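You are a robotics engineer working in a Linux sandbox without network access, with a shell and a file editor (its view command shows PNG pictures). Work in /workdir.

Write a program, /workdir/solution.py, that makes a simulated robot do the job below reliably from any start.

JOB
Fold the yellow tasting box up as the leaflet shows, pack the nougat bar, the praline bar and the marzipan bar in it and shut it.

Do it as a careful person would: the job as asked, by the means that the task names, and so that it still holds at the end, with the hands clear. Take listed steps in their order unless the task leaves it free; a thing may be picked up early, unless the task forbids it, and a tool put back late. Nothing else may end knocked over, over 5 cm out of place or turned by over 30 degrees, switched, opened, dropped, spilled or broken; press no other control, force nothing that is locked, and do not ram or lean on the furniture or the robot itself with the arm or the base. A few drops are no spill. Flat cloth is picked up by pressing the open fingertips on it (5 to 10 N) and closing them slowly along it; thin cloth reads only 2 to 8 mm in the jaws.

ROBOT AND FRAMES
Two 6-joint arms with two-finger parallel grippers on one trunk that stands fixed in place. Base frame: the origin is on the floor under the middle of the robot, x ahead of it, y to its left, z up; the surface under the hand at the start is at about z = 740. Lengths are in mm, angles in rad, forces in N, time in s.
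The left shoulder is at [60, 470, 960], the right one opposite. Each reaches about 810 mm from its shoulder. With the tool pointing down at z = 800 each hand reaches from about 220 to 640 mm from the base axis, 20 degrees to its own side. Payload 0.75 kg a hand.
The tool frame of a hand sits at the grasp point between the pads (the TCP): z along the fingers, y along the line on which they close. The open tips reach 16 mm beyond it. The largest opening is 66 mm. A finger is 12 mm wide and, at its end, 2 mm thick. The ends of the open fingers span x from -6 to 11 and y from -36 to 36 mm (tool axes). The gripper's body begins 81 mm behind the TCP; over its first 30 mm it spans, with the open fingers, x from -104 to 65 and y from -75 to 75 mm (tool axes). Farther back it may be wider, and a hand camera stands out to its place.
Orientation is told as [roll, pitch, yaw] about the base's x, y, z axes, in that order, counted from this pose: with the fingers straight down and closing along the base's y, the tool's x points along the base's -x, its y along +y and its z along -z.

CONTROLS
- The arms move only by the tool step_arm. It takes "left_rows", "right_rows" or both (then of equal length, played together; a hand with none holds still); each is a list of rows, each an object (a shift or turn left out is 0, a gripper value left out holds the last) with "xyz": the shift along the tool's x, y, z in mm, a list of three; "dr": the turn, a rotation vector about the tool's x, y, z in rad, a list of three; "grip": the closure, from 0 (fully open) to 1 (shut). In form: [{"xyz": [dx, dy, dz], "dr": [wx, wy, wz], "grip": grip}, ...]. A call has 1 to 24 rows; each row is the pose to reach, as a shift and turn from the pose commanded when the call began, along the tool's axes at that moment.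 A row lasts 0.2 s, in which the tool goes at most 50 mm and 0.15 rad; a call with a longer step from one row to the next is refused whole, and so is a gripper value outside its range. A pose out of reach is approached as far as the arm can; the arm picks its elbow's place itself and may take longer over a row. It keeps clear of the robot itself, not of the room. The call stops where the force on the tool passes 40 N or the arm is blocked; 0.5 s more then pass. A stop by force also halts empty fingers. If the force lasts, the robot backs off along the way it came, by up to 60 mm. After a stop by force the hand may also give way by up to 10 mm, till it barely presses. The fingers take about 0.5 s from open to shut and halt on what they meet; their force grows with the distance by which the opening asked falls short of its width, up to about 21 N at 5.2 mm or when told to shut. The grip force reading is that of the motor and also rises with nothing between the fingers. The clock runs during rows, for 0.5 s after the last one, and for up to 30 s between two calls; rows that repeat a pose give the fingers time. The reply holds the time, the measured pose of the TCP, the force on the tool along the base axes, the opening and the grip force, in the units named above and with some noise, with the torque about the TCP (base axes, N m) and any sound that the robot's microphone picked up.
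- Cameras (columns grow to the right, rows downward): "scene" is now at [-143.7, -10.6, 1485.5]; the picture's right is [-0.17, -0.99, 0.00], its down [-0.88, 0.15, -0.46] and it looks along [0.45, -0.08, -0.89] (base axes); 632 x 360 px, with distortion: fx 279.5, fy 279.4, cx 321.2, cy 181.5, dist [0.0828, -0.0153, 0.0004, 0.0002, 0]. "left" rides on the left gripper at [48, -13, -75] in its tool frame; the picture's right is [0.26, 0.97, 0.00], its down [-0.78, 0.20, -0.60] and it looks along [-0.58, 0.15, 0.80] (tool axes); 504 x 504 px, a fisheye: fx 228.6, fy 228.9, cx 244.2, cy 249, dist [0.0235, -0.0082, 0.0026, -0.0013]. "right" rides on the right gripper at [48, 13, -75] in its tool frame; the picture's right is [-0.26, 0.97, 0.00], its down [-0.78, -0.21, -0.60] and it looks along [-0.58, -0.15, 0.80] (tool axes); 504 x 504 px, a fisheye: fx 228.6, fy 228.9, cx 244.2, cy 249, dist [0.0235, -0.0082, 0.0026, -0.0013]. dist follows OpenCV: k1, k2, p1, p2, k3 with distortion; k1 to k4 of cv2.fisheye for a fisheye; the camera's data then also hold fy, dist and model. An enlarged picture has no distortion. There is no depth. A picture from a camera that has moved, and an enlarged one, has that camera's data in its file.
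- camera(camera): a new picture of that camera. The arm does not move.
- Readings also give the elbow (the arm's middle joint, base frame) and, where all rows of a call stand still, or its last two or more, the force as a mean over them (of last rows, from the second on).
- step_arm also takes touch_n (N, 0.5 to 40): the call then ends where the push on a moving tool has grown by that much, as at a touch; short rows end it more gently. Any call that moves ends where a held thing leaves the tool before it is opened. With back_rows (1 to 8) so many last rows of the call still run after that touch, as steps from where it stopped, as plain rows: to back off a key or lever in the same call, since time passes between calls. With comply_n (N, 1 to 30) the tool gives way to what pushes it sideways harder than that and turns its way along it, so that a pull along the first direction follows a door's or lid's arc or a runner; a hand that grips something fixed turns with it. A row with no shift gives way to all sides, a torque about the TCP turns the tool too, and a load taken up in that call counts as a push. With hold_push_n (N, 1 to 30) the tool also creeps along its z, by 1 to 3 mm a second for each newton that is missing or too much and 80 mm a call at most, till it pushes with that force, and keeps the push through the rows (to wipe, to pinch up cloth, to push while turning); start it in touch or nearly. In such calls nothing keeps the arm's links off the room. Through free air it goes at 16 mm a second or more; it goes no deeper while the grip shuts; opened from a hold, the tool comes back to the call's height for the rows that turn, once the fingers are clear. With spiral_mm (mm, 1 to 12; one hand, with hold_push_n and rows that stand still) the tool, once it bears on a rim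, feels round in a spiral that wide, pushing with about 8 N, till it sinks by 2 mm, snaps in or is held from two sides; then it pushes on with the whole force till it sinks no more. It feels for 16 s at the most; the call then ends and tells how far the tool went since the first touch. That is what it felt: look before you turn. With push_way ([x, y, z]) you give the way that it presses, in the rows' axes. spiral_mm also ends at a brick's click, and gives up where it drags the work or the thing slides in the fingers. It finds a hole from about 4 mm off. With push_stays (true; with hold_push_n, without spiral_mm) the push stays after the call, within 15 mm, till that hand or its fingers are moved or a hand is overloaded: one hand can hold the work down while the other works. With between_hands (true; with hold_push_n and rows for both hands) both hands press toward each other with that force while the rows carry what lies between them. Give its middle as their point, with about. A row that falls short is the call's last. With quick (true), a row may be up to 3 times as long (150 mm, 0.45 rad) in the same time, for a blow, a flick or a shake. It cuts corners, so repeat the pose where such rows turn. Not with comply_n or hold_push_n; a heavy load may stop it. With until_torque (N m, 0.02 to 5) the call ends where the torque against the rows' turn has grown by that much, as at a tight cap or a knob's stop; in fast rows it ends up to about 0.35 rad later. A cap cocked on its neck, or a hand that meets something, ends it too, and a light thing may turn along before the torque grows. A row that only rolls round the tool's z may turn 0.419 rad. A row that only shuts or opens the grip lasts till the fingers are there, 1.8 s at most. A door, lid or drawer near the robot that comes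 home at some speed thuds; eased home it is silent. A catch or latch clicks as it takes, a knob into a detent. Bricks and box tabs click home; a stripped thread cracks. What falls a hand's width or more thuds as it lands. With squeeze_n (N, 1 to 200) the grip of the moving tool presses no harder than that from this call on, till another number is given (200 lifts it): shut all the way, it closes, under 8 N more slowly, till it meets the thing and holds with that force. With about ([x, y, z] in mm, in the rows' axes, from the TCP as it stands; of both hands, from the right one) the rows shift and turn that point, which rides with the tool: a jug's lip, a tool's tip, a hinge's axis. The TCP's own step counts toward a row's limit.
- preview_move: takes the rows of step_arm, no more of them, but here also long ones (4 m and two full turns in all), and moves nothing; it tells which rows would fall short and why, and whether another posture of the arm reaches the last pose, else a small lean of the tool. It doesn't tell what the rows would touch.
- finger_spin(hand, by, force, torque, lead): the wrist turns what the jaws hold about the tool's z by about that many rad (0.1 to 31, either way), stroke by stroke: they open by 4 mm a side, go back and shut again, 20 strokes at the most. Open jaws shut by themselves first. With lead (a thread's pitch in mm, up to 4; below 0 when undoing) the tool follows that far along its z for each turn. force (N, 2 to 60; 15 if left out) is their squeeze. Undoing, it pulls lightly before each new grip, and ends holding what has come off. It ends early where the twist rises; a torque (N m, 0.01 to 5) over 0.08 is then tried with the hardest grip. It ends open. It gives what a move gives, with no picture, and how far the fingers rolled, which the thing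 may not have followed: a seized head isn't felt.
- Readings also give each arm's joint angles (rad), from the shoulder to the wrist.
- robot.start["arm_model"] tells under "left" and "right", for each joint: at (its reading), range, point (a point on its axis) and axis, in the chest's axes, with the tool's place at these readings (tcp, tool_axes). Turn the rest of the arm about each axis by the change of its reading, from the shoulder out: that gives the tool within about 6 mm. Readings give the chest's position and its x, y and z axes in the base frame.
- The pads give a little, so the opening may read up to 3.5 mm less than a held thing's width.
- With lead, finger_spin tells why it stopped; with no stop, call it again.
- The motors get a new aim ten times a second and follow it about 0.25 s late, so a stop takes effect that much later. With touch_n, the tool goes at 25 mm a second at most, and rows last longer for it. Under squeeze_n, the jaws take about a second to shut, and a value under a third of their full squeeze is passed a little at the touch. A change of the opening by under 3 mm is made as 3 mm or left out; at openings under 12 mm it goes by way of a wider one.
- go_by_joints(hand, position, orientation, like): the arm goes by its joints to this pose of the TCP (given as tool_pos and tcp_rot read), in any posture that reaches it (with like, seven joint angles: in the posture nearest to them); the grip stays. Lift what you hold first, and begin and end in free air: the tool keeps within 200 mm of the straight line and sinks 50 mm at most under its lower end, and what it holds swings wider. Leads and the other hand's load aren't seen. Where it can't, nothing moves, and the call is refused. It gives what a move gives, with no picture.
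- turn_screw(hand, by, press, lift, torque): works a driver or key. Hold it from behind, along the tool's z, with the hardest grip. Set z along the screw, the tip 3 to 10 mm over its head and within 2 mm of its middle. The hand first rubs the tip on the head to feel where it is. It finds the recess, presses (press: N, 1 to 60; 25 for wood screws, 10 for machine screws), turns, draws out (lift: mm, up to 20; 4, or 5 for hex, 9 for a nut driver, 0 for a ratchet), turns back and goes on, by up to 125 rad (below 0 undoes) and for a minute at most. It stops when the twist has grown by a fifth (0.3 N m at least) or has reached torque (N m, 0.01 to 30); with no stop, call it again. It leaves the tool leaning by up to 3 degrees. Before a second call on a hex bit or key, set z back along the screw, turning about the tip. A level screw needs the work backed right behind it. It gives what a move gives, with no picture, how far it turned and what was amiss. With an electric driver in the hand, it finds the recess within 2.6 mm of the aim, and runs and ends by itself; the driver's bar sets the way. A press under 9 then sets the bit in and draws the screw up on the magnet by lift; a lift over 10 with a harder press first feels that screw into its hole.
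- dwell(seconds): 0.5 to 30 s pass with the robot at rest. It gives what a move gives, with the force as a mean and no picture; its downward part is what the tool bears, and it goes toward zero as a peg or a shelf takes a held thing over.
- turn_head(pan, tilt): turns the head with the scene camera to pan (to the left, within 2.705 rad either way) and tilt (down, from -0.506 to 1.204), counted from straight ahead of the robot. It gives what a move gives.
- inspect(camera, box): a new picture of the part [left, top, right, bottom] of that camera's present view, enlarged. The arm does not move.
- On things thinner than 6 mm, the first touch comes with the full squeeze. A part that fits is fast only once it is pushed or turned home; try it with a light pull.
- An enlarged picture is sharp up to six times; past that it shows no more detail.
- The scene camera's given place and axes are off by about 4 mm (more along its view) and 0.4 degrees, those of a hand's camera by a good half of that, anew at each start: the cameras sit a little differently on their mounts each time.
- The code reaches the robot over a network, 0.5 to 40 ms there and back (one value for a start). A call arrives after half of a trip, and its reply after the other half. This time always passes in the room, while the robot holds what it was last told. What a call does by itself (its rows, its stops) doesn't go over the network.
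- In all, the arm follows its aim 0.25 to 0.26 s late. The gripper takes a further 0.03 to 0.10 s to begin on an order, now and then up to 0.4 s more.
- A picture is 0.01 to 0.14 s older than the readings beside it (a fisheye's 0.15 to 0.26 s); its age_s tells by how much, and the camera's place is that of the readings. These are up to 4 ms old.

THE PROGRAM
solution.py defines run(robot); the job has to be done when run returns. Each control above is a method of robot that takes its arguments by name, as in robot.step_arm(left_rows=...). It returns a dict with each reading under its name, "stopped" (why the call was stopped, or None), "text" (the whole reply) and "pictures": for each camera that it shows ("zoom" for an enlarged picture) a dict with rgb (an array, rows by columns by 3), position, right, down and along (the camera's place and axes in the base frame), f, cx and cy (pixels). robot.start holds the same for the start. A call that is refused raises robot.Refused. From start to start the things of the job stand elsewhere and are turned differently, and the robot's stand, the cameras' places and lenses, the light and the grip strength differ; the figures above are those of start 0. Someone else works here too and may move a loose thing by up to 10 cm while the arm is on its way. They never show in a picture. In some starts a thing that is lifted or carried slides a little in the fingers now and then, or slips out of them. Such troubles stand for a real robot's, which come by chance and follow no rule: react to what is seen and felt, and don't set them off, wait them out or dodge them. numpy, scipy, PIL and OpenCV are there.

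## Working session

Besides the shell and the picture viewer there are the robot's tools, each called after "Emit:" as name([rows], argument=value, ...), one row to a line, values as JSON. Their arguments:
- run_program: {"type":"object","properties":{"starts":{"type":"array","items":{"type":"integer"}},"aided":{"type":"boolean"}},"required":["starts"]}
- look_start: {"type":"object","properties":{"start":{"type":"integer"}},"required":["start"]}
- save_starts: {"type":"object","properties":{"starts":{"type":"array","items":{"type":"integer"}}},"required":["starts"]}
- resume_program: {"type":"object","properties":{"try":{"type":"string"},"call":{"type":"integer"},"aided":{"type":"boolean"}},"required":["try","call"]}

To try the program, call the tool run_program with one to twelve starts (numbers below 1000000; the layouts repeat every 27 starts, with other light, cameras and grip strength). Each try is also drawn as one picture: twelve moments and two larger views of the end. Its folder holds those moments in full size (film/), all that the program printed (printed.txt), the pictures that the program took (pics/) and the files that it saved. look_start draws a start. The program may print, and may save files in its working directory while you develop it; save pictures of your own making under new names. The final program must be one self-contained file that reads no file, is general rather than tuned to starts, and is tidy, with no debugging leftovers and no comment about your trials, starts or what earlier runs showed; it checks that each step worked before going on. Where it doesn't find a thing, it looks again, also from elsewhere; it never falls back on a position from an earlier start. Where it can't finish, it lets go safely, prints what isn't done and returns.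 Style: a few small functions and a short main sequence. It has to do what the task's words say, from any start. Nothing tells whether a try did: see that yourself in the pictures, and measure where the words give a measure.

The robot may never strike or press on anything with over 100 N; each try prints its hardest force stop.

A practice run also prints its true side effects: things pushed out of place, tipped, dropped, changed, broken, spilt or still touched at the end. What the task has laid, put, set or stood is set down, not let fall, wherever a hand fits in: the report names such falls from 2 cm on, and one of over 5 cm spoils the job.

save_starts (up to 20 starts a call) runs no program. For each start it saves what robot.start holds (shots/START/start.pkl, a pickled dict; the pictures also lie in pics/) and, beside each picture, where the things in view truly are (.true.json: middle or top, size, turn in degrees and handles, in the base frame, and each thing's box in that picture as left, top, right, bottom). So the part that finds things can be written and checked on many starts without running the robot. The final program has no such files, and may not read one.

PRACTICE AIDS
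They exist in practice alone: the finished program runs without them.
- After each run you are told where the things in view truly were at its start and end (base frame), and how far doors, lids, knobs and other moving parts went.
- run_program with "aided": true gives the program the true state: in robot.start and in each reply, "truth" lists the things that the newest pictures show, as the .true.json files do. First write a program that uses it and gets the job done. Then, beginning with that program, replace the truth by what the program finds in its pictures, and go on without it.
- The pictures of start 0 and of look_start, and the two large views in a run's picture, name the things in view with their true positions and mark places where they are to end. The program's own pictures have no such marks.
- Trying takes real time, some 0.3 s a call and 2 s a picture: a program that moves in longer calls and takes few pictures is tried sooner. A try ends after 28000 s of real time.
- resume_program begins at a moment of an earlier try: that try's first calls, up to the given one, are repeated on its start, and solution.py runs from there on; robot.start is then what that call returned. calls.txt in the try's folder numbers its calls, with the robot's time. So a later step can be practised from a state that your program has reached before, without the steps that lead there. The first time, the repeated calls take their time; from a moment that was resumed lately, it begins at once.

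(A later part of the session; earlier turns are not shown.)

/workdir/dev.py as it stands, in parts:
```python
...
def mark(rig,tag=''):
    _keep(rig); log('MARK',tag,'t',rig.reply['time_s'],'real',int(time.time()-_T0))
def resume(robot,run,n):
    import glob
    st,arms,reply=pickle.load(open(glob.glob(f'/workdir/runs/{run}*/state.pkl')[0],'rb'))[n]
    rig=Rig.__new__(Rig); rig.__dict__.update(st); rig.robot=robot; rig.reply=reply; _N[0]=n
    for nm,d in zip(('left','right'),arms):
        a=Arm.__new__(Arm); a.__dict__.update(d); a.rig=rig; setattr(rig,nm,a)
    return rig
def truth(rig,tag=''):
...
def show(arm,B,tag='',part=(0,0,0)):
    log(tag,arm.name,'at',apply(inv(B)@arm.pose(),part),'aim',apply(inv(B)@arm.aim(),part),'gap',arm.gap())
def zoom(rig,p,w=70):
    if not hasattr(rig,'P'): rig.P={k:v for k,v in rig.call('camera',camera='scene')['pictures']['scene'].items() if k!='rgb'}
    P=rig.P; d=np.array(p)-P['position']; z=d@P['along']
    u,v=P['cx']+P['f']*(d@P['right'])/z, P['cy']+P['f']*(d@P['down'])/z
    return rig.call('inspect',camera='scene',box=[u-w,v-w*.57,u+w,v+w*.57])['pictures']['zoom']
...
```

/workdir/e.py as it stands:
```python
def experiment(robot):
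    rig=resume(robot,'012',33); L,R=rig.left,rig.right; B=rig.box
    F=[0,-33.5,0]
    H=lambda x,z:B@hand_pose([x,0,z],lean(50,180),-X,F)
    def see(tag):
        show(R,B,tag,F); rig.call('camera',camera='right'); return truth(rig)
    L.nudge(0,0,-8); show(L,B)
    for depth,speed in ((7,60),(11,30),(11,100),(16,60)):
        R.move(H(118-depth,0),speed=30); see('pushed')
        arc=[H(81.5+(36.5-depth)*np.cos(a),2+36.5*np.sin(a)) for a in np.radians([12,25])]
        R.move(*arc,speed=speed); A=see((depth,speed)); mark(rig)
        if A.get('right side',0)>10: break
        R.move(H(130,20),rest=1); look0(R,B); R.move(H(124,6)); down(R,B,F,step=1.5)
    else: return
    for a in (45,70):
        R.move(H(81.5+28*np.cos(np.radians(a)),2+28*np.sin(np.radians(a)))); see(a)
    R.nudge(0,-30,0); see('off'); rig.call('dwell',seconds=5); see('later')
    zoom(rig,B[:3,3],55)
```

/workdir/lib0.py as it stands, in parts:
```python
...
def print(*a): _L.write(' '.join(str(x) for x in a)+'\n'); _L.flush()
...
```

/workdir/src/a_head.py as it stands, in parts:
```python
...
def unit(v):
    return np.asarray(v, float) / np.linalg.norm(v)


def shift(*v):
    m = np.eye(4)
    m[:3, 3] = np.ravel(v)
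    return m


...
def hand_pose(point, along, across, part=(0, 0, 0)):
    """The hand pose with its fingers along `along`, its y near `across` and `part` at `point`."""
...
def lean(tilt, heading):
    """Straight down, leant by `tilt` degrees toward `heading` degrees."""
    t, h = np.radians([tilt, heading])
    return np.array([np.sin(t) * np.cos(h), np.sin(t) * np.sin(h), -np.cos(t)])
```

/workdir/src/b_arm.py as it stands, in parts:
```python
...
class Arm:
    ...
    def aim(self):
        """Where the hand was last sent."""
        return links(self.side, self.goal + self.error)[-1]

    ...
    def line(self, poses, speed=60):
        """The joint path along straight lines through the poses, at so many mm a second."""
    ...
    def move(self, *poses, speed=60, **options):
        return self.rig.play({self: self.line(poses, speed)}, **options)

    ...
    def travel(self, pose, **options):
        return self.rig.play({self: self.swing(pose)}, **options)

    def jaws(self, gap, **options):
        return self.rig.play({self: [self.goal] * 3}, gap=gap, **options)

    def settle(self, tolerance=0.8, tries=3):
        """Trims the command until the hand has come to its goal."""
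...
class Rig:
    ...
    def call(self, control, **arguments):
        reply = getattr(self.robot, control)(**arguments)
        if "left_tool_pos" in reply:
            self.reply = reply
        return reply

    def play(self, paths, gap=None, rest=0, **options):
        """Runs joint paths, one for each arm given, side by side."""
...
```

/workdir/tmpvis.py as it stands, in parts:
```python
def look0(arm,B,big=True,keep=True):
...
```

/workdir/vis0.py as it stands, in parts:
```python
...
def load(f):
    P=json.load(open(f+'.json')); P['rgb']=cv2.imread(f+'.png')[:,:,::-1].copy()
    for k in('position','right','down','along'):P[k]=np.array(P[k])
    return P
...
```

```bash
cd /workdir && ls && cat mk.sh && cat src/a_head.py src/b_arm.py
```

```text
__pycache__
an.py
an2.py
cal.pkl
dev.py
e.py
lib0.py
m.png
m2.png
mk.sh
mont.py
pics
rect.py
rect_raw.png
runs
shots
show.py
solution.py
src
start0
tmpvis.py
vis0.py
#!/bin/sh
cd /workdir; cat src/*.py dev.py $EXTRA e.py > solution.py; python3 -m py_compile solution.py
"""Fold the tasting box, pack the three bars and shut it, with two soft-jointed arms."""
import cv2
import numpy as np
from scipy.spatial.transform import Rotation

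# Lengths are in mm. Poses are 4 x 4 matrices. A hand's frame has the tool's axes and its
# origin between the fingertips.
X, Y, Z = np.eye(3)
TIP = np.array([3.3, 0.0, 15.2])  # from the TCP


class Trouble(Exception):
    """A step did not work and cannot be put right."""


# ---------------------------------------------------------------- geometry

def unit(v):
    return np.asarray(v, float) / np.linalg.norm(v)


def shift(*v):
    m = np.eye(4)
    m[:3, 3] = np.ravel(v)
    return m


def turn(vector, about=(0, 0, 0)):
    """The turn by a rotation vector about a point."""
    m = np.eye(4)
    m[:3, :3] = cv2.Rodrigues(np.asarray(vector, float))[0]
    m[:3, 3] = about - m[:3, :3] @ about
    return m


def spin(axis, degrees, about=(0, 0, 0)):
    return turn(unit(axis) * np.radians(degrees), about)


def inv(m):
    return np.linalg.inv(m)


def rotvec(m):
    return Rotation.from_matrix(m[:3, :3]).as_rotvec()


def apply(m, points):
    return np.asarray(points, float) @ m[:3, :3].T + m[:3, 3]


def between(a, b, t):
    m = turn(rotvec(b @ inv(a)) * t) @ a
    m[:3, 3] = a[:3, 3] + t * (b[:3, 3] - a[:3, 3])
    return m


def hand_pose(point, along, across, part=(0, 0, 0)):
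    """The hand pose with its fingers along `along`, its y near `across` and `part` at `point`."""
    z = unit(along)
    x = unit(np.cross(across, z))
    m = shift(point)
    m[:3, :3] = np.column_stack([x, np.cross(z, x), z])
    return m @ shift(-np.asarray(part, float))


def lean(tilt, heading):
    """Straight down, leant by `tilt` degrees toward `heading` degrees."""
    t, h = np.radians([tilt, heading])
    return np.array([np.sin(t) * np.cos(h), np.sin(t) * np.sin(h), -np.cos(t)])


# ---------------------------------------------------------------- arms

LOW = np.array([-3.0, -1.75, 0.30, -2.95, -1.75, -2.95])
HIGH = np.array([3.0, 1.17, 3.05, 2.95, 2.10, 2.95])
# How far the command leads each joint against its friction, going forward and going back.
LEAD_FORWARD = np.array([3, 10, 11, 4, 4, 5]) * 1e-3
LEAD_BACK = np.array([-3, -32, -9, -4, -6, -5]) * 1e-3


def links(side, q):
    """The frames of the six joints and of the hand; side is 1 on the right, -1 on the left."""
    steps = (shift(60, -470 * side, 960) @ turn(Z * side * q[0]), turn(Y * q[1]),
             shift(60, 0, 300) @ turn(Y * q[2]), shift(0, 0, 300) @ turn(Z * side * q[3]),
             turn(Y * q[4]), turn(Z * side * q[5]), shift(200 * Z + TIP))
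    frames = [steps[0]]
    for step in steps[1:]:
        frames.append(frames[-1] @ step)
    return frames


def solve(side, pose, near):
    """The joint angles for a hand pose that lie nearest to `near`."""
    w = apply(pose, -200 * Z - TIP) - [60, -470 * side, 960]
    upper, crook = np.hypot(60, 300), np.arctan2(60, 300)
    d = min(np.linalg.norm(w), upper + 299.9)
    waist = np.arctan2(w[1], w[0])
    shoulder = (np.arctan2(np.hypot(w[0], w[1]), w[2]) - crook
                - np.arccos((upper ** 2 + d ** 2 - 300 ** 2) / (2 * upper * d)))
    elbow = np.pi + crook - np.arccos((upper ** 2 + 300 ** 2 - d ** 2) / (600 * upper))
    m = inv(turn(Z * waist) @ turn(Y * (shoulder + elbow))) @ pose
    roll, pitch, twist = np.arctan2(m[1, 2], m[0, 2]), np.arccos(np.clip(m[2, 2], -1, 1)), np.arctan2(m[2, 1], -m[2, 0])
    options = [np.array([side * waist, shoulder, elbow, side * r, p, side * t])
               for r, p, t in ((roll, pitch, twist), (roll + np.pi, -pitch, twist + np.pi))]
    options = [(q + np.pi) % (2 * np.pi) - np.pi for q in options]
    return min(options, key=lambda q: np.abs(q - near).sum() + 100 * (not within(q)))


def within(q):
    return bool(np.all(q > LOW) and np.all(q < HIGH))


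class Arm:
    """One arm. Goals are true hand poses; `error` is the joints' true angle less their reading."""

    def __init__(self, rig, name):
        self.rig, self.name, self.side = rig, name, 1 if name == "right" else -1
        self.error = np.zeros(6)
        self.take_readings()

    def take_readings(self):
        """At the start and after a stop the robot's command is the pose that it reads."""
        self.command, self.goal, self.lead = self.read_pose(), self.read_joints(), np.zeros(6)

    def read_pose(self):
        reply = self.rig.reply
        m = shift(reply[self.name + "_tool_pos"])
        m[:3, :3] = Rotation.from_euler("xyz", reply[self.name + "_tcp_rot"]).as_matrix() * [-1, 1, -1]
        return m @ shift(TIP)

    def read_joints(self):
        return solve(self.side, self.read_pose(), np.delete(self.rig.reply[self.name + "_joint angles"], 2))

    def pose(self):
        """Where the hand is."""
        return links(self.side, self.read_joints() + self.error)[-1]

    def aim(self):
        """Where the hand was last sent."""
        return links(self.side, self.goal + self.error)[-1]

    def gap(self):
        return self.rig.reply[self.name + "_finger_gap"]

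    def line(self, poses, speed=60):
        """The joint path along straight lines through the poses, at so many mm a second."""
        path, a, q = [], self.aim(), self.goal + self.error
        for b in poses:
            length, angle = np.linalg.norm(b[:3, 3] - a[:3, 3]), np.linalg.norm(rotvec(b @ inv(a)))
            count = int(max(length / (0.2 * speed), angle / min(0.11, speed / 600))) + 1
            for i in range(1, count + 1):
                q = solve(self.side, between(a, b, i / count), q)
                path.append(q - self.error)
            a = b
        return path

    def swing(self, pose):
        """The joint path that turns every joint evenly to the pose."""
        end = solve(self.side, pose, self.goal * [1, 1, 1, 0.3, 0.3, 0.3] + [0, 0, 0, 0, 0.5, 0]) - self.error
        for count in range(1, 200):
            path = list(np.linspace(self.goal, end, count + 1))
            hands = [links(self.side, q)[-1] for q in path]
            if all(np.linalg.norm(b[:3, 3] - a[:3, 3]) < 38 and np.linalg.norm(rotvec(b @ inv(a))) < 0.115
                   for a, b in zip(hands, hands[1:])):
                return path[1:]

    def commands(self, path):
        """The poses to command for a joint path, each joint led by its friction."""
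        poses = []
        for q in path:
            if not within(q):
                raise Trouble(f"the {self.name} hand cannot reach there")
            step = q - self.goal
            share = np.clip(np.abs(step) / 0.002, 0, 1)
            self.lead += share * (np.where(step > 0, LEAD_FORWARD, LEAD_BACK) - self.lead)
            self.goal = q
            poses.append(links(self.side, q + self.lead)[-1])
        return poses

    def move(self, *poses, speed=60, **options):
        return self.rig.play({self: self.line(poses, speed)}, **options)

    def nudge(self, *v, **options):
        return self.move(shift(*v) @ self.aim(), **options)

    def travel(self, pose, **options):
        return self.rig.play({self: self.swing(pose)}, **options)

    def jaws(self, gap, **options):
        return self.rig.play({self: [self.goal] * 3}, gap=gap, **options)

    def settle(self, tolerance=0.8, tries=3):
        """Trims the command until the hand has come to its goal."""
        for _ in range(tries):
            if np.linalg.norm(self.pose()[:3, 3] - self.aim()[:3, 3]) < tolerance:
                break
            miss = self.goal - self.read_joints()
            rest = np.where(miss > 0, LEAD_FORWARD, LEAD_BACK)
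            onward = np.where(miss > 0, np.maximum(self.lead + miss, 0.8 * rest), np.minimum(self.lead + miss, 0.8 * rest))
            self.lead = np.where(np.abs(miss) > 0.0012, onward, self.lead)
            self.rig.play({self: [self.goal]})


class Rig:
    """The robot with its latest readings."""

    def __init__(self, robot):
        self.robot, self.reply = robot, robot.start
        self.left, self.right = Arm(self, "left"), Arm(self, "right")

    def call(self, control, **arguments):
        reply = getattr(self.robot, control)(**arguments)
        if "left_tool_pos" in reply:
            self.reply = reply
        return reply

    def play(self, paths, gap=None, rest=0, **options):
        """Runs joint paths, one for each arm given, side by side."""
        count = max(len(path) for path in paths.values()) + rest
        poses = {arm: arm.commands(path + path[-1:] * (count - len(path))) for arm, path in paths.items()}
        for first in range(0, count, 24):
            rows = {}
            for arm in poses:
                steps = [shift(TIP) @ inv(arm.command) @ m @ shift(-TIP) for m in poses[arm][first:first + 24]]
                rows[arm.name + "_rows"] = [dict(xyz=m[:3, 3].tolist(), dr=rotvec(m).tolist()) for m in steps]
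                if gap is not None:
                    rows[arm.name + "_rows"][0]["grip"] = float(np.clip(1 - gap / 66, 0, 1))
                arm.command = poses[arm][first:first + 24][-1]
            reply = self.call("step_arm", **rows, **options)
            if reply["stopped"] or "out of reach" in reply["text"]:
                for arm in poses:
                    arm.take_readings()
                raise Trouble(f"a move fell short: {reply['stopped'] or 'out of reach'}")
        return reply
```

```bash
cd /workdir && cat src/c_see.py dev.py vis0.py tmpvis.py e.py
```

```text
# ---------------------------------------------------------------- pictures

def camera_pose(picture):
    m = shift(picture["position"])
    m[:3, :3] = np.column_stack([picture["right"], picture["down"], picture["along"]])
    u, _, v = np.linalg.svd(m[:3, :3])
    m[:3, :3] = u @ v
    return m


def project(picture, points):
    """The pixels of points given in the camera's frame."""
    r = np.hypot(points[..., 0], points[..., 1]) + 1e-9
    k = picture.get("dist", [0, 0, 0, 0])
    if picture.get("model") == "fisheye":
        t = np.arctan2(r, points[..., 2])
        t = t * (1 + k[0] * t ** 2 + k[1] * t ** 4 + k[2] * t ** 6 + k[3] * t ** 8)
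    else:
        t = r / np.maximum(points[..., 2], 1e-3)
        t = t * (1 + k[0] * t ** 2 + k[1] * t ** 4)
    return np.stack([picture["cx"] + picture["f"] * t / r * points[..., 0],
                     picture["cy"] + picture.get("fy", picture["f"]) * t / r * points[..., 1]], -1)


def sample(image, pixels):
    pixels = pixels.astype(np.float32)
    return cv2.remap(image, pixels[..., 0], pixels[..., 1], cv2.INTER_LINEAR)


def peaks(strength, offsets, width):
    """For each row, the offset and height of the best peak, near ones being preferred."""
    k = np.argmax(strength * np.exp(-(offsets / width) ** 2 / 2), 1).clip(1, len(offsets) - 2)
    a, b, c = (strength[np.arange(len(k)), k + i] for i in (-1, 0, 1))
    return offsets[k] + (offsets[1] - offsets[0]) / 2 * np.clip((a - c) / (a - 2 * b + c - 1e-6), -1, 1), b


def robust_step(jacobian, misses, weights, scale, prior, drift):
    """Least squares that discount outliers; `prior` holds the step to -`drift`."""
    step = np.zeros(jacobian.shape[1])
    for widen in (3, 2, 1, 1, 1):
        w = weights / (1 + ((misses - jacobian @ step) / (widen * scale)) ** 2) ** 2
        information = jacobian.T @ (jacobian * w[:, None])
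        step = np.linalg.solve(information + prior, jacobian.T @ (w * misses) - prior @ drift)
    return step, w, information


FINGER = [4.7, 0.02, 1.635, 0.422, 0.084]


def finger_outline(gap):
    """Points along the fingertips' outline as the hand's camera sees it, their directions and insides."""
    w, inner, outer, flare, toe = FINGER
    edges = (((w, inner, 0), (-w, inner, 0), 0.15), ((w, outer, 0), (w + 9.7, outer + 30 * flare, -30), 0.08),
             ((-w, inner, 0), (-w - 9.7, inner + 30 * toe, -30), 0.08))
    points, tangents, insides = [], [], []
    for side in (1, -1):
        for a, b, margin in edges:
            a, b, c = ((np.array(p) + [0, gap / 2, 0]) * [1, side, 1] for p in (a, b, (0, 3, -10)))
            for t in np.linspace(margin, 1 - margin, 12):
                points.append(a + t * (b - a))
                tangents.append(unit(b - a))
                insides.append(c)
    return np.array(points), np.array(tangents), np.array(insides)


def outward(picture, points, tangents, insides):
    """The pixels of edge points and the unit normals that point away from their insides."""
    pixels = project(picture, points)
    d = project(picture, points + 0.1 * tangents) - pixels
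    normals = d[:, ::-1] * [1, -1] / (np.linalg.norm(d, axis=1, keepdims=True) + 1e-9)
    return pixels, normals * np.sign(((pixels - project(picture, insides)) * normals).sum(1, keepdims=True))


def find_mount(picture, mount, gap):
    """The camera's place on its hand, corrected by where it sees the open fingertips."""
    light = cv2.GaussianBlur(np.log(picture["rgb"].mean(2, dtype=np.float32) + 20), (0, 0), 0.7)
    points, tangents, insides = finger_outline(gap)
    for reach in (25, 20, 12, 6, 3, 2, 2):
        view = inv(mount)
        pixels, normals = outward(picture, apply(view, points), tangents @ view[:3, :3].T, apply(view, insides))
        offsets = np.arange(-reach - 0.5, reach + 0.6, 0.5)
        profile = sample(light, pixels[:, None] + offsets[:, None] * normals[:, None])
        misses, height = peaks(profile[:, 2:] - profile[:, :-2], offsets[1:-1], reach)
        jacobian = np.stack([((project(picture, apply(view, points - 0.1 * e)) - pixels) * normals).sum(1) * 10
                             for e in np.eye(3)], 1)
        step, w, _ = robust_step(jacobian, misses, 1.0 * (height > 0.08), max(reach / 4, 0.6), np.eye(3) * 0.01, np.zeros(3))
        mount = shift(step) @ mount
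    return mount, w.mean()


# ---------------------------------------------------------------- DEV ONLY
import pickle, copy, time, traceback
np.set_printoptions(precision=1,suppress=True,linewidth=200)
_L=open('log.txt','w'); _S={}; _N=[0]; _T0=time.time()
def log(*a): _L.write(f'#{_N[0]} '+' '.join(str(x) for x in a)+'\n'); _L.flush()
_call=Rig.call
def _c(self,control,**k):
    r=_call(self,control,**k); _N[0]+=1
    if 'truth' in r and r.get('pictures'): self.truth=r['truth']
    for l in r['text'].split('\n'):
        if any(w in l for w in('sound','heard','short','click','clear')): log('TXT',l)
    _keep(self)
    return r
Rig.call=_c
def _keep(rig):
    st={k:v for k,v in rig.__dict__.items() if k not in('robot','left','right','reply','truth')}
    _S[_N[0]]=copy.deepcopy((st,[{k:v for k,v in a.__dict__.items() if k!='rig'} for a in(rig.left,rig.right)],{k:v for k,v in rig.reply.items() if k not in('pictures','truth')}))
def mark(rig,tag=''):
    _keep(rig); log('MARK',tag,'t',rig.reply['time_s'],'real',int(time.time()-_T0))
def resume(robot,run,n):
    import glob
    st,arms,reply=pickle.load(open(glob.glob(f'/workdir/runs/{run}*/state.pkl')[0],'rb'))[n]
    rig=Rig.__new__(Rig); rig.__dict__.update(st); rig.robot=robot; rig.reply=reply; _N[0]=n
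    for nm,d in zip(('left','right'),arms):
        a=Arm.__new__(Arm); a.__dict__.update(d); a.rig=rig; setattr(rig,nm,a)
    return rig
def truth(rig,tag=''):
    T=getattr(rig,'truth',None) or rig.robot.start.get('truth')
    if T is None: return
    if isinstance(T,dict): T=T['things']
    o=[];A={}
    for t in T:
        n=t['name'].replace('yellow tasting box','').strip()
        if n=='': o.append(f"BOX {t['centre']} {t['yaw']} tilt {t['tilt']}"); A['box']=t
        elif 'now' in t:
            A[n]=t['now']
            if abs(t['now'])>.5: o.append(f"{n}={t['now']}")
    log('TRUTH',tag,'; '.join(o)); return A
def show(arm,B,tag='',part=(0,0,0)):
    log(tag,arm.name,'at',apply(inv(B)@arm.pose(),part),'aim',apply(inv(B)@arm.aim(),part),'gap',arm.gap())
def zoom(rig,p,w=70):
    if not hasattr(rig,'P'): rig.P={k:v for k,v in rig.call('camera',camera='scene')['pictures']['scene'].items() if k!='rgb'}
    P=rig.P; d=np.array(p)-P['position']; z=d@P['along']
    u,v=P['cx']+P['f']*(d@P['right'])/z, P['cy']+P['f']*(d@P['down'])/z
    return rig.call('inspect',camera='scene',box=[u-w,v-w*.57,u+w,v+w*.57])['pictures']['zoom']
def run(robot):
    try: experiment(robot)
    except Exception: log(traceback.format_exc()[-700:])
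    pickle.dump(_S,open('state.pkl','wb'))
import numpy as np, cv2, json
from scipy.spatial.transform import Rotation as Rot
def rv(v): return cv2.Rodrigues(np.array(v,float))[0]
def load(f):
    P=json.load(open(f+'.json')); P['rgb']=cv2.imread(f+'.png')[:,:,::-1].copy()
    for k in('position','right','down','along'):P[k]=np.array(P[k])
    return P
def pix(P,c):
    r=np.hypot(c[...,0],c[...,1])+1e-9
    if P.get('model')=='fisheye':
        t=np.arctan2(r,c[...,2]); k=P['dist']; s=t*(1+k[0]*t**2+k[1]*t**4+k[2]*t**6+k[3]*t**8)/r
    else: s=1/c[...,2]
    return np.stack([P['cx']+P['f']*s*c[...,0],P['cy']+P.get('fy',P['f'])*s*c[...,1]],-1)
half=[(0,-139.5),(27,-139.5),(28.5,-142.5),(61,-142.5),(62.5,-139.5),(75.5,-139.5),(78.5,-104.8),(78.5,-98.5),(82.5,-98.5),(84,-98.5),(84,-104.8),(106,-104.8),(116,-85),(116,-58.5),(118.3,-58.5),(118.3,59.5),(116,59.5),(116,84),(106.5,103.5),(84,103.5),(84,99.7),(77.5,99.7),(77.5,106),(84,108.3),(89.5,111.5),(97.5,121),(105.8,137.5),(105.8,195),(77.5,206),(77.5,213),(72,213),(60.5,242),(0,242)]
slot=[(26.5,-56.5),(26.5,-52),(63,-52),(63,-56.5),(26.5,-56.5)]
def samples(half=half,slot=slot):
    X=[];N=[];I=[]
    for pi,poly in enumerate((half,slot)):
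        for i,(a,b) in enumerate(zip(poly,poly[1:])):
            a,b=np.array(a,float),np.array(b,float); L=np.linalg.norm(b-a)
            if L<5: continue
            d=(b-a)/L; n=int(L/3)
            for t in (np.arange(n)+.5)/n*(L-3)+1.5:
                for s in(1,-1):
                    X.append([s*(a+t*d)[0],(a+t*d)[1],3]); N.append([s*d[1],-d[0],0]); I.append(pi*100+i)
    return np.array(X),np.array(N),np.array(I)
def fit(P,R,t,S=samples(),ranges=(30,30,20,12,8,5,3,3,3),dof=np.ones(6),dbg=None):
    """box->camera c=R X+t"""
    X,N,I=S
    im=P['rgb'].astype('f4'); c=cv2.GaussianBlur(np.minimum(im[...,0],im[...,1]*1.15)-1.15*im[...,2],(0,0),.7); lum=im.mean(2)
    ref=np.percentile(c[c>20],60)
    for rg in ranges:
        C=X@R.T+t; u=pix(P,C); T=np.cross(N,[0,0,1.])
        du=pix(P,C+.1*T@R.T)-u; n=np.stack([du[:,1],-du[:,0]],1); n/=np.linalg.norm(n,axis=1)[:,None]
        n*=np.sign(((pix(P,C+.1*N@R.T)-u)*n).sum(1))[:,None]
        s=np.arange(-rg-5,rg+5.01,.5); Q=(u[:,None]+s[None,:,None]*n[:,None]).astype('f4')
        f=cv2.remap(c,Q[...,0],Q[...,1],cv2.INTER_LINEAR); l=cv2.remap(lum,Q[...,0],Q[...,1],cv2.INTER_LINEAR)
        g=(f[:,:-2]-f[:,2:]); g=g[:,9:-9]; ss=s[10:-10]
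        ok=(l[:,20:]>.45*l[:,:-20])|(I>=100)[:,None]
        k=np.argmax(g*ok*np.exp(-(ss/rg)**2/2),1).clip(1,len(ss)-2); a=np.arange(len(k))
        g0,g1,g2=g[a,k-1],g[a,k],g[a,k+1]
        d=ss[k]+.25*np.clip((g0-g2)/(g0-2*g1+g2-1e-6),-1,1)
        good=(g1>.12*ref)&ok[a,k]
        J=np.zeros((len(X),6))
        for j in range(6):
            e=np.eye(3)[j%3]; dC=np.cross(e,C-t)*1e-3 if j<3 else e*.1
            J[:,j]=((pix(P,C+dC)-u)*n).sum(1)
        x=np.zeros(6)
        for it in range(6):
            r=d-J@x; w=good/(1+(r/max(rg/4*(2 if it<2 else 1),.5))**2)**2
            x=np.linalg.solve(J.T@(J*w[:,None])+1e-3*np.eye(6),J.T@(w*d))
        R=rv(x[:3]*1e-3)@R; t=t+x[3:]*.1
    r=d-J@x; inl=good&(abs(r)<1.5)
    if dbg is not None:
        dbg.update(u=u,r=r,inl=inl,scale=((pix(P,C+.1*N@R.T)-u)*n).sum(1)*10,sd=np.sqrt(np.diag(np.linalg.inv(J.T@(J*w[:,None])))))
    return R,t,inl.sum(),np.sqrt(np.mean(r[inl]**2))
def camR(P): return np.array([P['right'],P['down'],P['along']])
def look0(arm,B,big=True,keep=True):
    P=arm.rig.call('camera',camera=arm.name)['pictures'][arm.name]
    mount=arm.mount
    M=inv(arm.pose()@mount)@B
    R,t,n,rms=fit(P,M[:3,:3],M[:3,3],ranges=(30,30,20,12,8,5,3,3,3) if big else (8,5,3,3,3))
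    M=shift(t); M[:3,:3]=R
    H=B@inv(M)@inv(mount); d=H[:3,3]-arm.pose()[:3,3]; w=np.degrees(rotvec(H@inv(arm.pose())))
    q=arm.read_joints(); e=solve(arm.side,H,q)-q
    log('look',arm.name,n,round(rms,2),'moved',d,w)
    if keep: arm.error=e
    arm.seen=H
    return H
def down(arm,B,part=(0,0,0),press=2,step=2):
    for i in range(25):
        arm.nudge(0,0,-step)
        lag=apply(arm.pose(),part)[2]-apply(arm.aim(),part)[2]
        z=apply(arm.pose(),part)[2]
        if i>0 and z0-z<.3*step and lag>press: break
        z0=z
    show(arm,B,'down',part)
def tb(rig):
    A=truth(rig); t=A['box']; return shift(t['centre'][0],t['centre'][1],740)@spin(Z,t['yaw'])

def calib(rig):
    for a in(rig.left,rig.right):
        P=rig.robot.start['pictures'][a.name]; a.mount,w=find_mount(P,inv(a.read_pose())@camera_pose(P),66); log(a.mount[:3,3],w)
def experiment(robot):
    rig=resume(robot,'012',33); L,R=rig.left,rig.right; B=rig.box
    F=[0,-33.5,0]
    H=lambda x,z:B@hand_pose([x,0,z],lean(50,180),-X,F)
    def see(tag):
        show(R,B,tag,F); rig.call('camera',camera='right'); return truth(rig)
    L.nudge(0,0,-8); show(L,B)
    for depth,speed in ((7,60),(11,30),(11,100),(16,60)):
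        R.move(H(118-depth,0),speed=30); see('pushed')
        arc=[H(81.5+(36.5-depth)*np.cos(a),2+36.5*np.sin(a)) for a in np.radians([12,25])]
        R.move(*arc,speed=speed); A=see((depth,speed)); mark(rig)
        if A.get('right side',0)>10: break
        R.move(H(130,20),rest=1); look0(R,B); R.move(H(124,6)); down(R,B,F,step=1.5)
    else: return
    for a in (45,70):
        R.move(H(81.5+28*np.cos(np.radians(a)),2+28*np.sin(np.radians(a)))); see(a)
    R.nudge(0,-30,0); see('off'); rig.call('dwell',seconds=5); see('later')
    zoom(rig,B[:3,3],55)
```

View /workdir/start0/pics/000_scene.png

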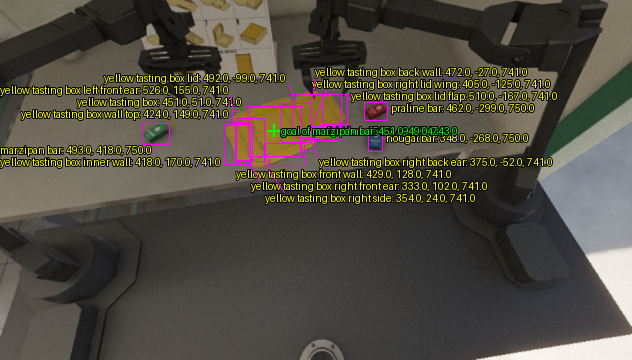

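```bash
cd /workdir && ls runs runs/013_start9 runs/013_start9/pics runs/013_start9/film shots/0 shots/0/pics; cat runs/013_start9/log.txt; python3 -c "
import json
d=json.load(open('shots/0/pics/000_scene.true.json'))
for t in (d if isinstance(d,list) else d['things']): print(t)
" | cut -c1-420
```

```text
runs:
002_start0
003_start0
004_start0
005_start0
006_start0
007_start0
008_start9
009_start9
010_start9
011_start9
012_start9
013_start9

runs/013_start9:
calls.txt
film
film.png
log.txt
pics
printed.txt
solution.py
state.pkl

runs/013_start9/film:
00_0s.png
01_8s.png
02_16s.png
03_21s.png
04_27s.png
05_32s.png
06_43s.png
07_49s.png
08_54s.png
09_59s.png
10_65s.png
11_65s.png

runs/013_start9/pics:
040_right.json
040_right.png
043_right.json
043_right.png
045_right.json
045_right.png
047_right.json
047_right.png
056_right.json
056_right.png
059_right.json
059_right.png
061_right.json
061_right.png
070_right.json
070_right.png
072_right.json
072_right.png
074_right.json
074_right.png
076_right.json
076_right.png
079_right.json
079_right.png
082_right.json
082_right.png
083_zoom.json
083_zoom.png

shots/0:
pics
start.pkl

shots/0/pics:
000_left.json
000_left.png
000_left.true.json
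000_right.json
000_right.png
000_right.true.json
000_scene.json
000_scene.png
000_scene.true.json
#34  left at [-21.9   4.1   7.7] aim [-30.   0. -10.] gap 0.0
#35 pushed right at [117.7  11.4   2.3] aim [111.   0.   0.] gap 66.0
#36 TRUTH  BOX [411.0, -16.0, 741.0] -96.0 tilt 0
#37 (7, 60) right at [108.8   2.4  18.7] aim [108.2   0.   17.4] gap 66.0
#38 TRUTH  BOX [411.0, -16.0, 741.0] -96.0 tilt 0
#38 MARK  t 40.5 real 51
#40 look right 345 0.29 moved [-5.1  0.8 -0.7] [ 0.1  0.  -0.6]
#46 down right at [122.3   2.3   1.6] aim [124.    0.   -1.5] gap 65.9
#47 pushed right at [115.4  10.    1.7] aim [107.  -0.   0.] gap 66.0
#48 TRUTH  BOX [412.0, -15.0, 741.0] -95.0 tilt 0
#49 (11, 30) right at [107.5  -0.5  16.3] aim [104.6   0.   17.4] gap 66.0
#50 TRUTH  BOX [412.0, -15.0, 741.0] -95.0 tilt 0
#50 MARK  t 48.5 real 67
#52 look right 335 0.27 moved [-2.3 -1.8  0.1] [-0.1  0.1 -0.5]
#58 down right at [121.3   3.    1.8] aim [124.   -0.   -1.5] gap 65.8
#59 pushed right at [115.7  12.    2. ] aim [107.  -0.   0.] gap 66.0
#60 TRUTH  BOX [413.0, -13.0, 741.0] -95.0 tilt 0
#61 (11, 100) right at [114.2   7.3  10.9] aim [104.6   0.   17.4] gap 66.0
#62 TRUTH  BOX [413.0, -13.0, 741.0] -95.0 tilt 0; right side=11.8
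#62 MARK  t 56.4 real 82
#63 45 right at [102.6   3.7  22.8] aim [101.3  -0.   21.8] gap 66.0
#64 TRUTH  BOX [413.0, -13.0, 741.0] -95.0 tilt 0
#65 70 right at [91.6  2.2 30. ] aim [91.1 -0.  28.3] gap 66.0
#66 TRUTH  BOX [413.0, -13.0, 741.0] -95.0 tilt 0
#67 off right at [121.2   5.   30.4] aim [120.9   3.1  28.3] gap 66.0
#68 TRUTH  BOX [413.0, -13.0, 741.0] -95.0 tilt 0
#69 later right at [121.4   4.9  30.4] aim [120.9   3.1  28.3] gap 66.0
#70 TRUTH  BOX [413.0, -13.0, 741.0] -95.0 tilt 0
{'name': 'yellow tasting box', 'centre': [451.0, 51.0, 741.0], 'size': [163.0, 123.0, 3.0], 'yaw': -165.0, 'tilt': 0, 'foot_top_z': [740.0, 743.0], 'box': [248, 106, 301, 156]}
{'name': 'nougat bar', 'centre': [348.0, -268.0, 750.0], 'size': [36.0, 64.0, 20.0], 'yaw': -109.0, 'tilt': 0, 'foot_top_z': [740.0, 760.0], 'box': [368, 130, 382, 151]}
{'name': 'yellow tasting box inside', 'top': [451.0, 49.0, 743.0], 'size': [136.0, 86.0], 'yaw': -165.0}
{'name': 'praline bar', 'centre': [462.0, -299.0, 750.0], 'size': [36.0, 64.0, 20.0], 'yaw': -160.0, 'tilt': 0, 'foot_top_z': [740.0, 760.0], 'box': [364, 102, 387, 120]}
{'name': 'marzipan bar', 'centre': [493.0, 418.0, 750.0], 'size': [36.0, 64.0, 20.0], 'yaw': -143.0, 'tilt': 0, 'foot_top_z': [740.0, 760.0], 'box': [142, 123, 169, 144]}
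{'name': 'yellow tasting box inner wall', 'centre': [418.0, 170.0, 741.0], 'handles': [[415.0, 180.0, 741.0]], 'moves': 'turns', 'axis': [0.96, 0.26, 0.0], 'pivot': [423.0, 152.0, 741.0], 'now': 0.0, 'shut_open': [90.0, 0.0], 'box': [225, 124, 250, 164]}
{'name': 'yellow tasting box wall top', 'centre': [424.0, 149.0, 741.0], 'moves': 'turns', 'axis': [0.96, 0.26, 0.0], 'pivot': [425.0, 146.0, 741.0], 'now': -0.0, 'shut_open': [90.0, 0.0], 'box': [235, 123, 252, 160]}
{'name': 'yellow tasting box front wall', 'centre': [429.0, 128.0, 741.0], 'moves': 'turns', 'axis': [0.96, 0.26, 0.0], 'pivot': [434.0, 110.0, 741.0], 'now': -0.0, 'shut_open': [90.0, 0.0], 'box': [236, 118, 264, 161]}
{'name': 'yellow tasting box right back ear', 'centre': [375.0, -52.0, 741.0], 'handles': [[383.0, -66.0, 741.0]], 'moves': 'turns', 'axis': [-0.96, -0.26, 0.0], 'pivot': [369.0, -32.0, 741.0], 'now': 0.0, 'shut_open': [90.0, 0.0], 'box': [300, 138, 315, 151]}
{'name': 'yellow tasting box right lid wing', 'centre': [405.0, -125.0, 741.0], 'handles': [[400.0, -135.0, 741.0]], 'moves': 'turns', 'axis': [-0.26, 0.96, 0.0], 'pivot': [418.0, -120.0, 741.0], 'now': 0.0, 'shut_open': [90.0, 0.0], 'box': [312, 126, 340, 140]}
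{'name': 'yellow tasting box right front ear', 'centre': [333.0, 102.0, 741.0], 'handles': [[332.0, 120.0, 741.0]], 'moves': 'turns', 'axis': [0.96, 0.26, 0.0], 'pivot': [338.0, 80.0, 741.0], 'now': -0.0, 'shut_open': [90.0, 0.0], 'box': [251, 156, 269, 167]}
{'name': 'yellow tasting box right side', 'centre': [354.0, 24.0, 741.0], 'moves': 'turns', 'axis': [-0.26, 0.96, 0.0], 'pivot': [372.0, 29.0, 741.0], 'now': 0.0, 'shut_open': [90.0, 0.0], 'box': [265, 143, 304, 165]}
{'name': 'yellow tasting box left front ear', 'centre': [526.0, 155.0, 741.0], 'handles': [[514.0, 169.0, 741.0]], 'moves': 'turns', 'axis': [0.96, 0.26, 0.0], 'pivot': [532.0, 133.0, 741.0], 'now': 0.0, 'shut_open': [90.0, 0.0], 'box': [232, 111, 248, 122]}
{'name': 'yellow tasting box lid', 'centre': [492.0, -99.0, 741.0], 'moves': 'turns', 'axis': [-0.96, -0.26, 0.0], 'pivot': [477.0, -45.0, 741.0], 'now': -0.0, 'shut_open': [90.0, 0.0], 'box': [292, 94, 341, 137]}
{'name': 'yellow tasting box back wall', 'centre': [472.0, -27.0, 741.0], 'moves': 'turns', 'axis': [-0.96, -0.26, 0.0], 'pivot': [467.0, -9.0, 741.0], 'now': -0.0, 'shut_open': [90.0, 0.0], 'box': [281, 103, 311, 142]}
{'name': 'yellow tasting box lid flap', 'centre': [510.0, -167.0, 741.0], 'handles': [[512.0, -174.0, 741.0]], 'moves': 'turns', 'axis': [-0.96, -0.26, 0.0], 'pivot': [507.0, -153.0, 741.0], 'now': 0.0, 'shut_open': [90.0, 0.0], 'box': [322, 94, 347, 124]}
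```

```bash
cd /workdir && cat > e.py <<'EOF'
def experiment(robot):
    rig=resume(robot,'012',33); L,R=rig.left,rig.right; B=rig.box
    def see(tag):
        show(R,B,tag); rig.call('camera',camera='right'); return truth(rig)
    rig.play({L:L.line([shift(0,0,50)@L.aim()],100),R:R.line([shift(0,0,40)@R.aim()],100)})
    L.travel(hand_pose([330,420,900],lean(20,-30),Y))
    def H(th,x1=58,press=0,z=0,extra=0):
        t=np.radians(th); E=np.array([81.5+36.8*np.cos(t)+1.5*np.sin(t),0,1.5+36.8*np.sin(t)-1.5*np.cos(t)]); P=np.array([x1,0,3.])
        d=unit(E-P); al=np.cross(Y,d); 
        return B@shift(0,0,z-press)@hand_pose((E+P)/2+[extra,0,0],al,-d)
    R.travel(H(0,z=25,extra=1),rest=1); look0(R,B); R.move(H(0,z=8,extra=1),rest=1); R.settle(); look0(R,B,False); R.move(H(0,z=6,extra=1)); mark(rig,'above')
    R.move(H(0,press=10,extra=1),speed=30); see('pressed')
    R.jaws(0,squeeze_n=8); see('squeezed'); mark(rig)
    for th in (10,20,30,45,60):
        R.move(H(th,press=10),speed=40); A=see(th)
        if th>15 and A.get('right side',0)<3: break
    mark(rig)
    zoom(rig,B[:3,3],55)
EOF
EXTRA="vis0.py tmpvis.py" ./mk.sh
```

```text
(no output)
```

Emit:
resume_program(try="012_start9", call=33, aided=true)

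```text
start 9: the program ran to its end; ended at 60 s after 19 calls; force stops 0; side effects: tasting is still touched; picture: runs/014_start9/film.png
truly, at the start (base frame, mm): yellow tasting box middle [389.0, -120.0, 741.0], turned -88.0 degrees; nougat bar middle [434.0, -333.0, 750.0], turned 38.0 degrees; yellow tasting box inside top [391.0, -120.0, 743.0], turned -88.0 degrees; praline bar middle [618.0, -309.0, 750.0], turned 114.0 degrees; marzipan bar middle [544.0, 343.0, 750.0], turned -80.0 degrees; yellow tasting box left front ear middle [305.0, -23.0, 741.0], turned to 0.0 degrees (shut 90.0, open 0.0); yellow tasting box right side middle [393.0, -220.0, 741.0], turned to 0.0 degrees (shut 90.0, open 0.0); yellow tasting box left side middle [386.0, -20.0, 741.0], turned to 0.0 degrees (shut 90.0, open 0.0); yellow tasting box right back ear middle [472.0, -217.0, 741.0], turned to 0.0 degrees (shut 90.0, open 0.0); yellow tasting box right front ear middle [312.0, -222.0, 741.0], turned to 0.0 degrees (shut 90.0, open 0.0); yellow tasting box wall top middle [287.0, -123.0, 741.0], turned to -0.0 degrees (shut 90.0, open 0.0); yellow tasting box front wall middle [309.0, -123.0, 741.0], turned to -0.0 degrees (shut 90.0, open 0.0); yellow tasting box inner wall middle [266.0, -124.0, 741.0], turned to -0.0 degrees (shut 90.0, open 0.0); yellow tasting box right lid wing middle [550.0, -205.0, 741.0], turned to 0.0 degrees (shut 90.0, open 0.0); yellow tasting box left back ear middle [465.0, -17.0, 741.0], turned to 0.0 degrees (shut 90.0, open 0.0); yellow tasting box back wall middle [470.0, -117.0, 741.0], turned to -0.0 degrees (shut 90.0, open 0.0)
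truly, at the end (base frame, mm): yellow tasting box middle [408.0, -14.0, 741.0], turned -95.0 degrees; nougat bar middle [434.0, -333.0, 750.0], turned 38.0 degrees; yellow tasting box inside top [410.0, -14.0, 743.0], turned -95.0 degrees; praline bar middle [618.0, -309.0, 750.0], turned 114.0 degrees; marzipan bar middle [544.0, 343.0, 750.0], turned -80.0 degrees; yellow tasting box right side middle [399.0, -114.0, 742.0], turned to 0.0 degrees (shut 90.0, open 0.0); yellow tasting box right back ear middle [478.0, -121.0, 742.0], turned to 0.0 degrees (shut 90.0, open 0.0); yellow tasting box right front ear middle [319.0, -106.0, 742.0], turned to 0.0 degrees (shut 90.0, open 0.0); yellow tasting box back wall middle [488.0, -21.0, 742.0], turned to 0.0 degrees (shut 90.0, open 0.0); yellow tasting box front wall middle [328.0, -7.0, 742.0], turned to 0.0 degrees (shut 90.0, open 0.0); yellow tasting box wall top middle [306.0, -5.0, 742.0], turned to -0.0 degrees (shut 90.0, open 0.0); yellow tasting box right lid wing middle [557.0, -118.0, 742.0], turned to 0.0 degrees (shut 90.0, open 0.0); yellow tasting box inner wall middle [285.0, -3.0, 742.0], turned to -0.0 degrees (shut 90.0, open 0.0); yellow tasting box lid middle [563.0, -28.0, 742.0], turned to -0.0 degrees (shut 90.0, open 0.0); yellow tasting box left side middle [417.0, 86.0, 742.0], turned to 0.0 degrees (shut 90.0, open 0.0); yellow tasting box left back ear middle [496.0, 78.0, 742.0], turned to 0.0 degrees (shut 90.0, open 0.0)
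truly, parts that move: yellow tasting box left front ear turns from 90 (shut) to 0 (open) degrees: 0 at the start, 0 to 0 on the way, 0 at the end; yellow tasting box right side turns from 90 (shut) to 0 (open) degrees: 0 at the start, 0 to 8.2 on the way, 0 at the end; yellow tasting box left side turns from 90 (shut) to 0 (open) degrees: 0 at the start, 0 to 0 on the way, 0 at the end; yellow tasting box right back ear turns from 90 (shut) to 0 (open) degrees: 0 at the start, 0 to 0 on the way, 0 at the end; yellow tasting box right front ear turns from 90 (shut) to 0 (open) degrees: 0 at the start, 0 to 0 on the way, 0 at the end; yellow tasting box wall top turns from 90 (shut) to 0 (open) degrees: -0 at the start, -0 to -0 on the way, -0 at the end; yellow tasting box front wall turns from 90 (shut) to 0 (open) degrees: -0 at the start, -0 to -0 on the way, 0 at the end; yellow tasting box inner wall turns from 90 (shut) to 0 (open) degrees: -0 at the start, -0 to -0 on the way, -0 at the end
```

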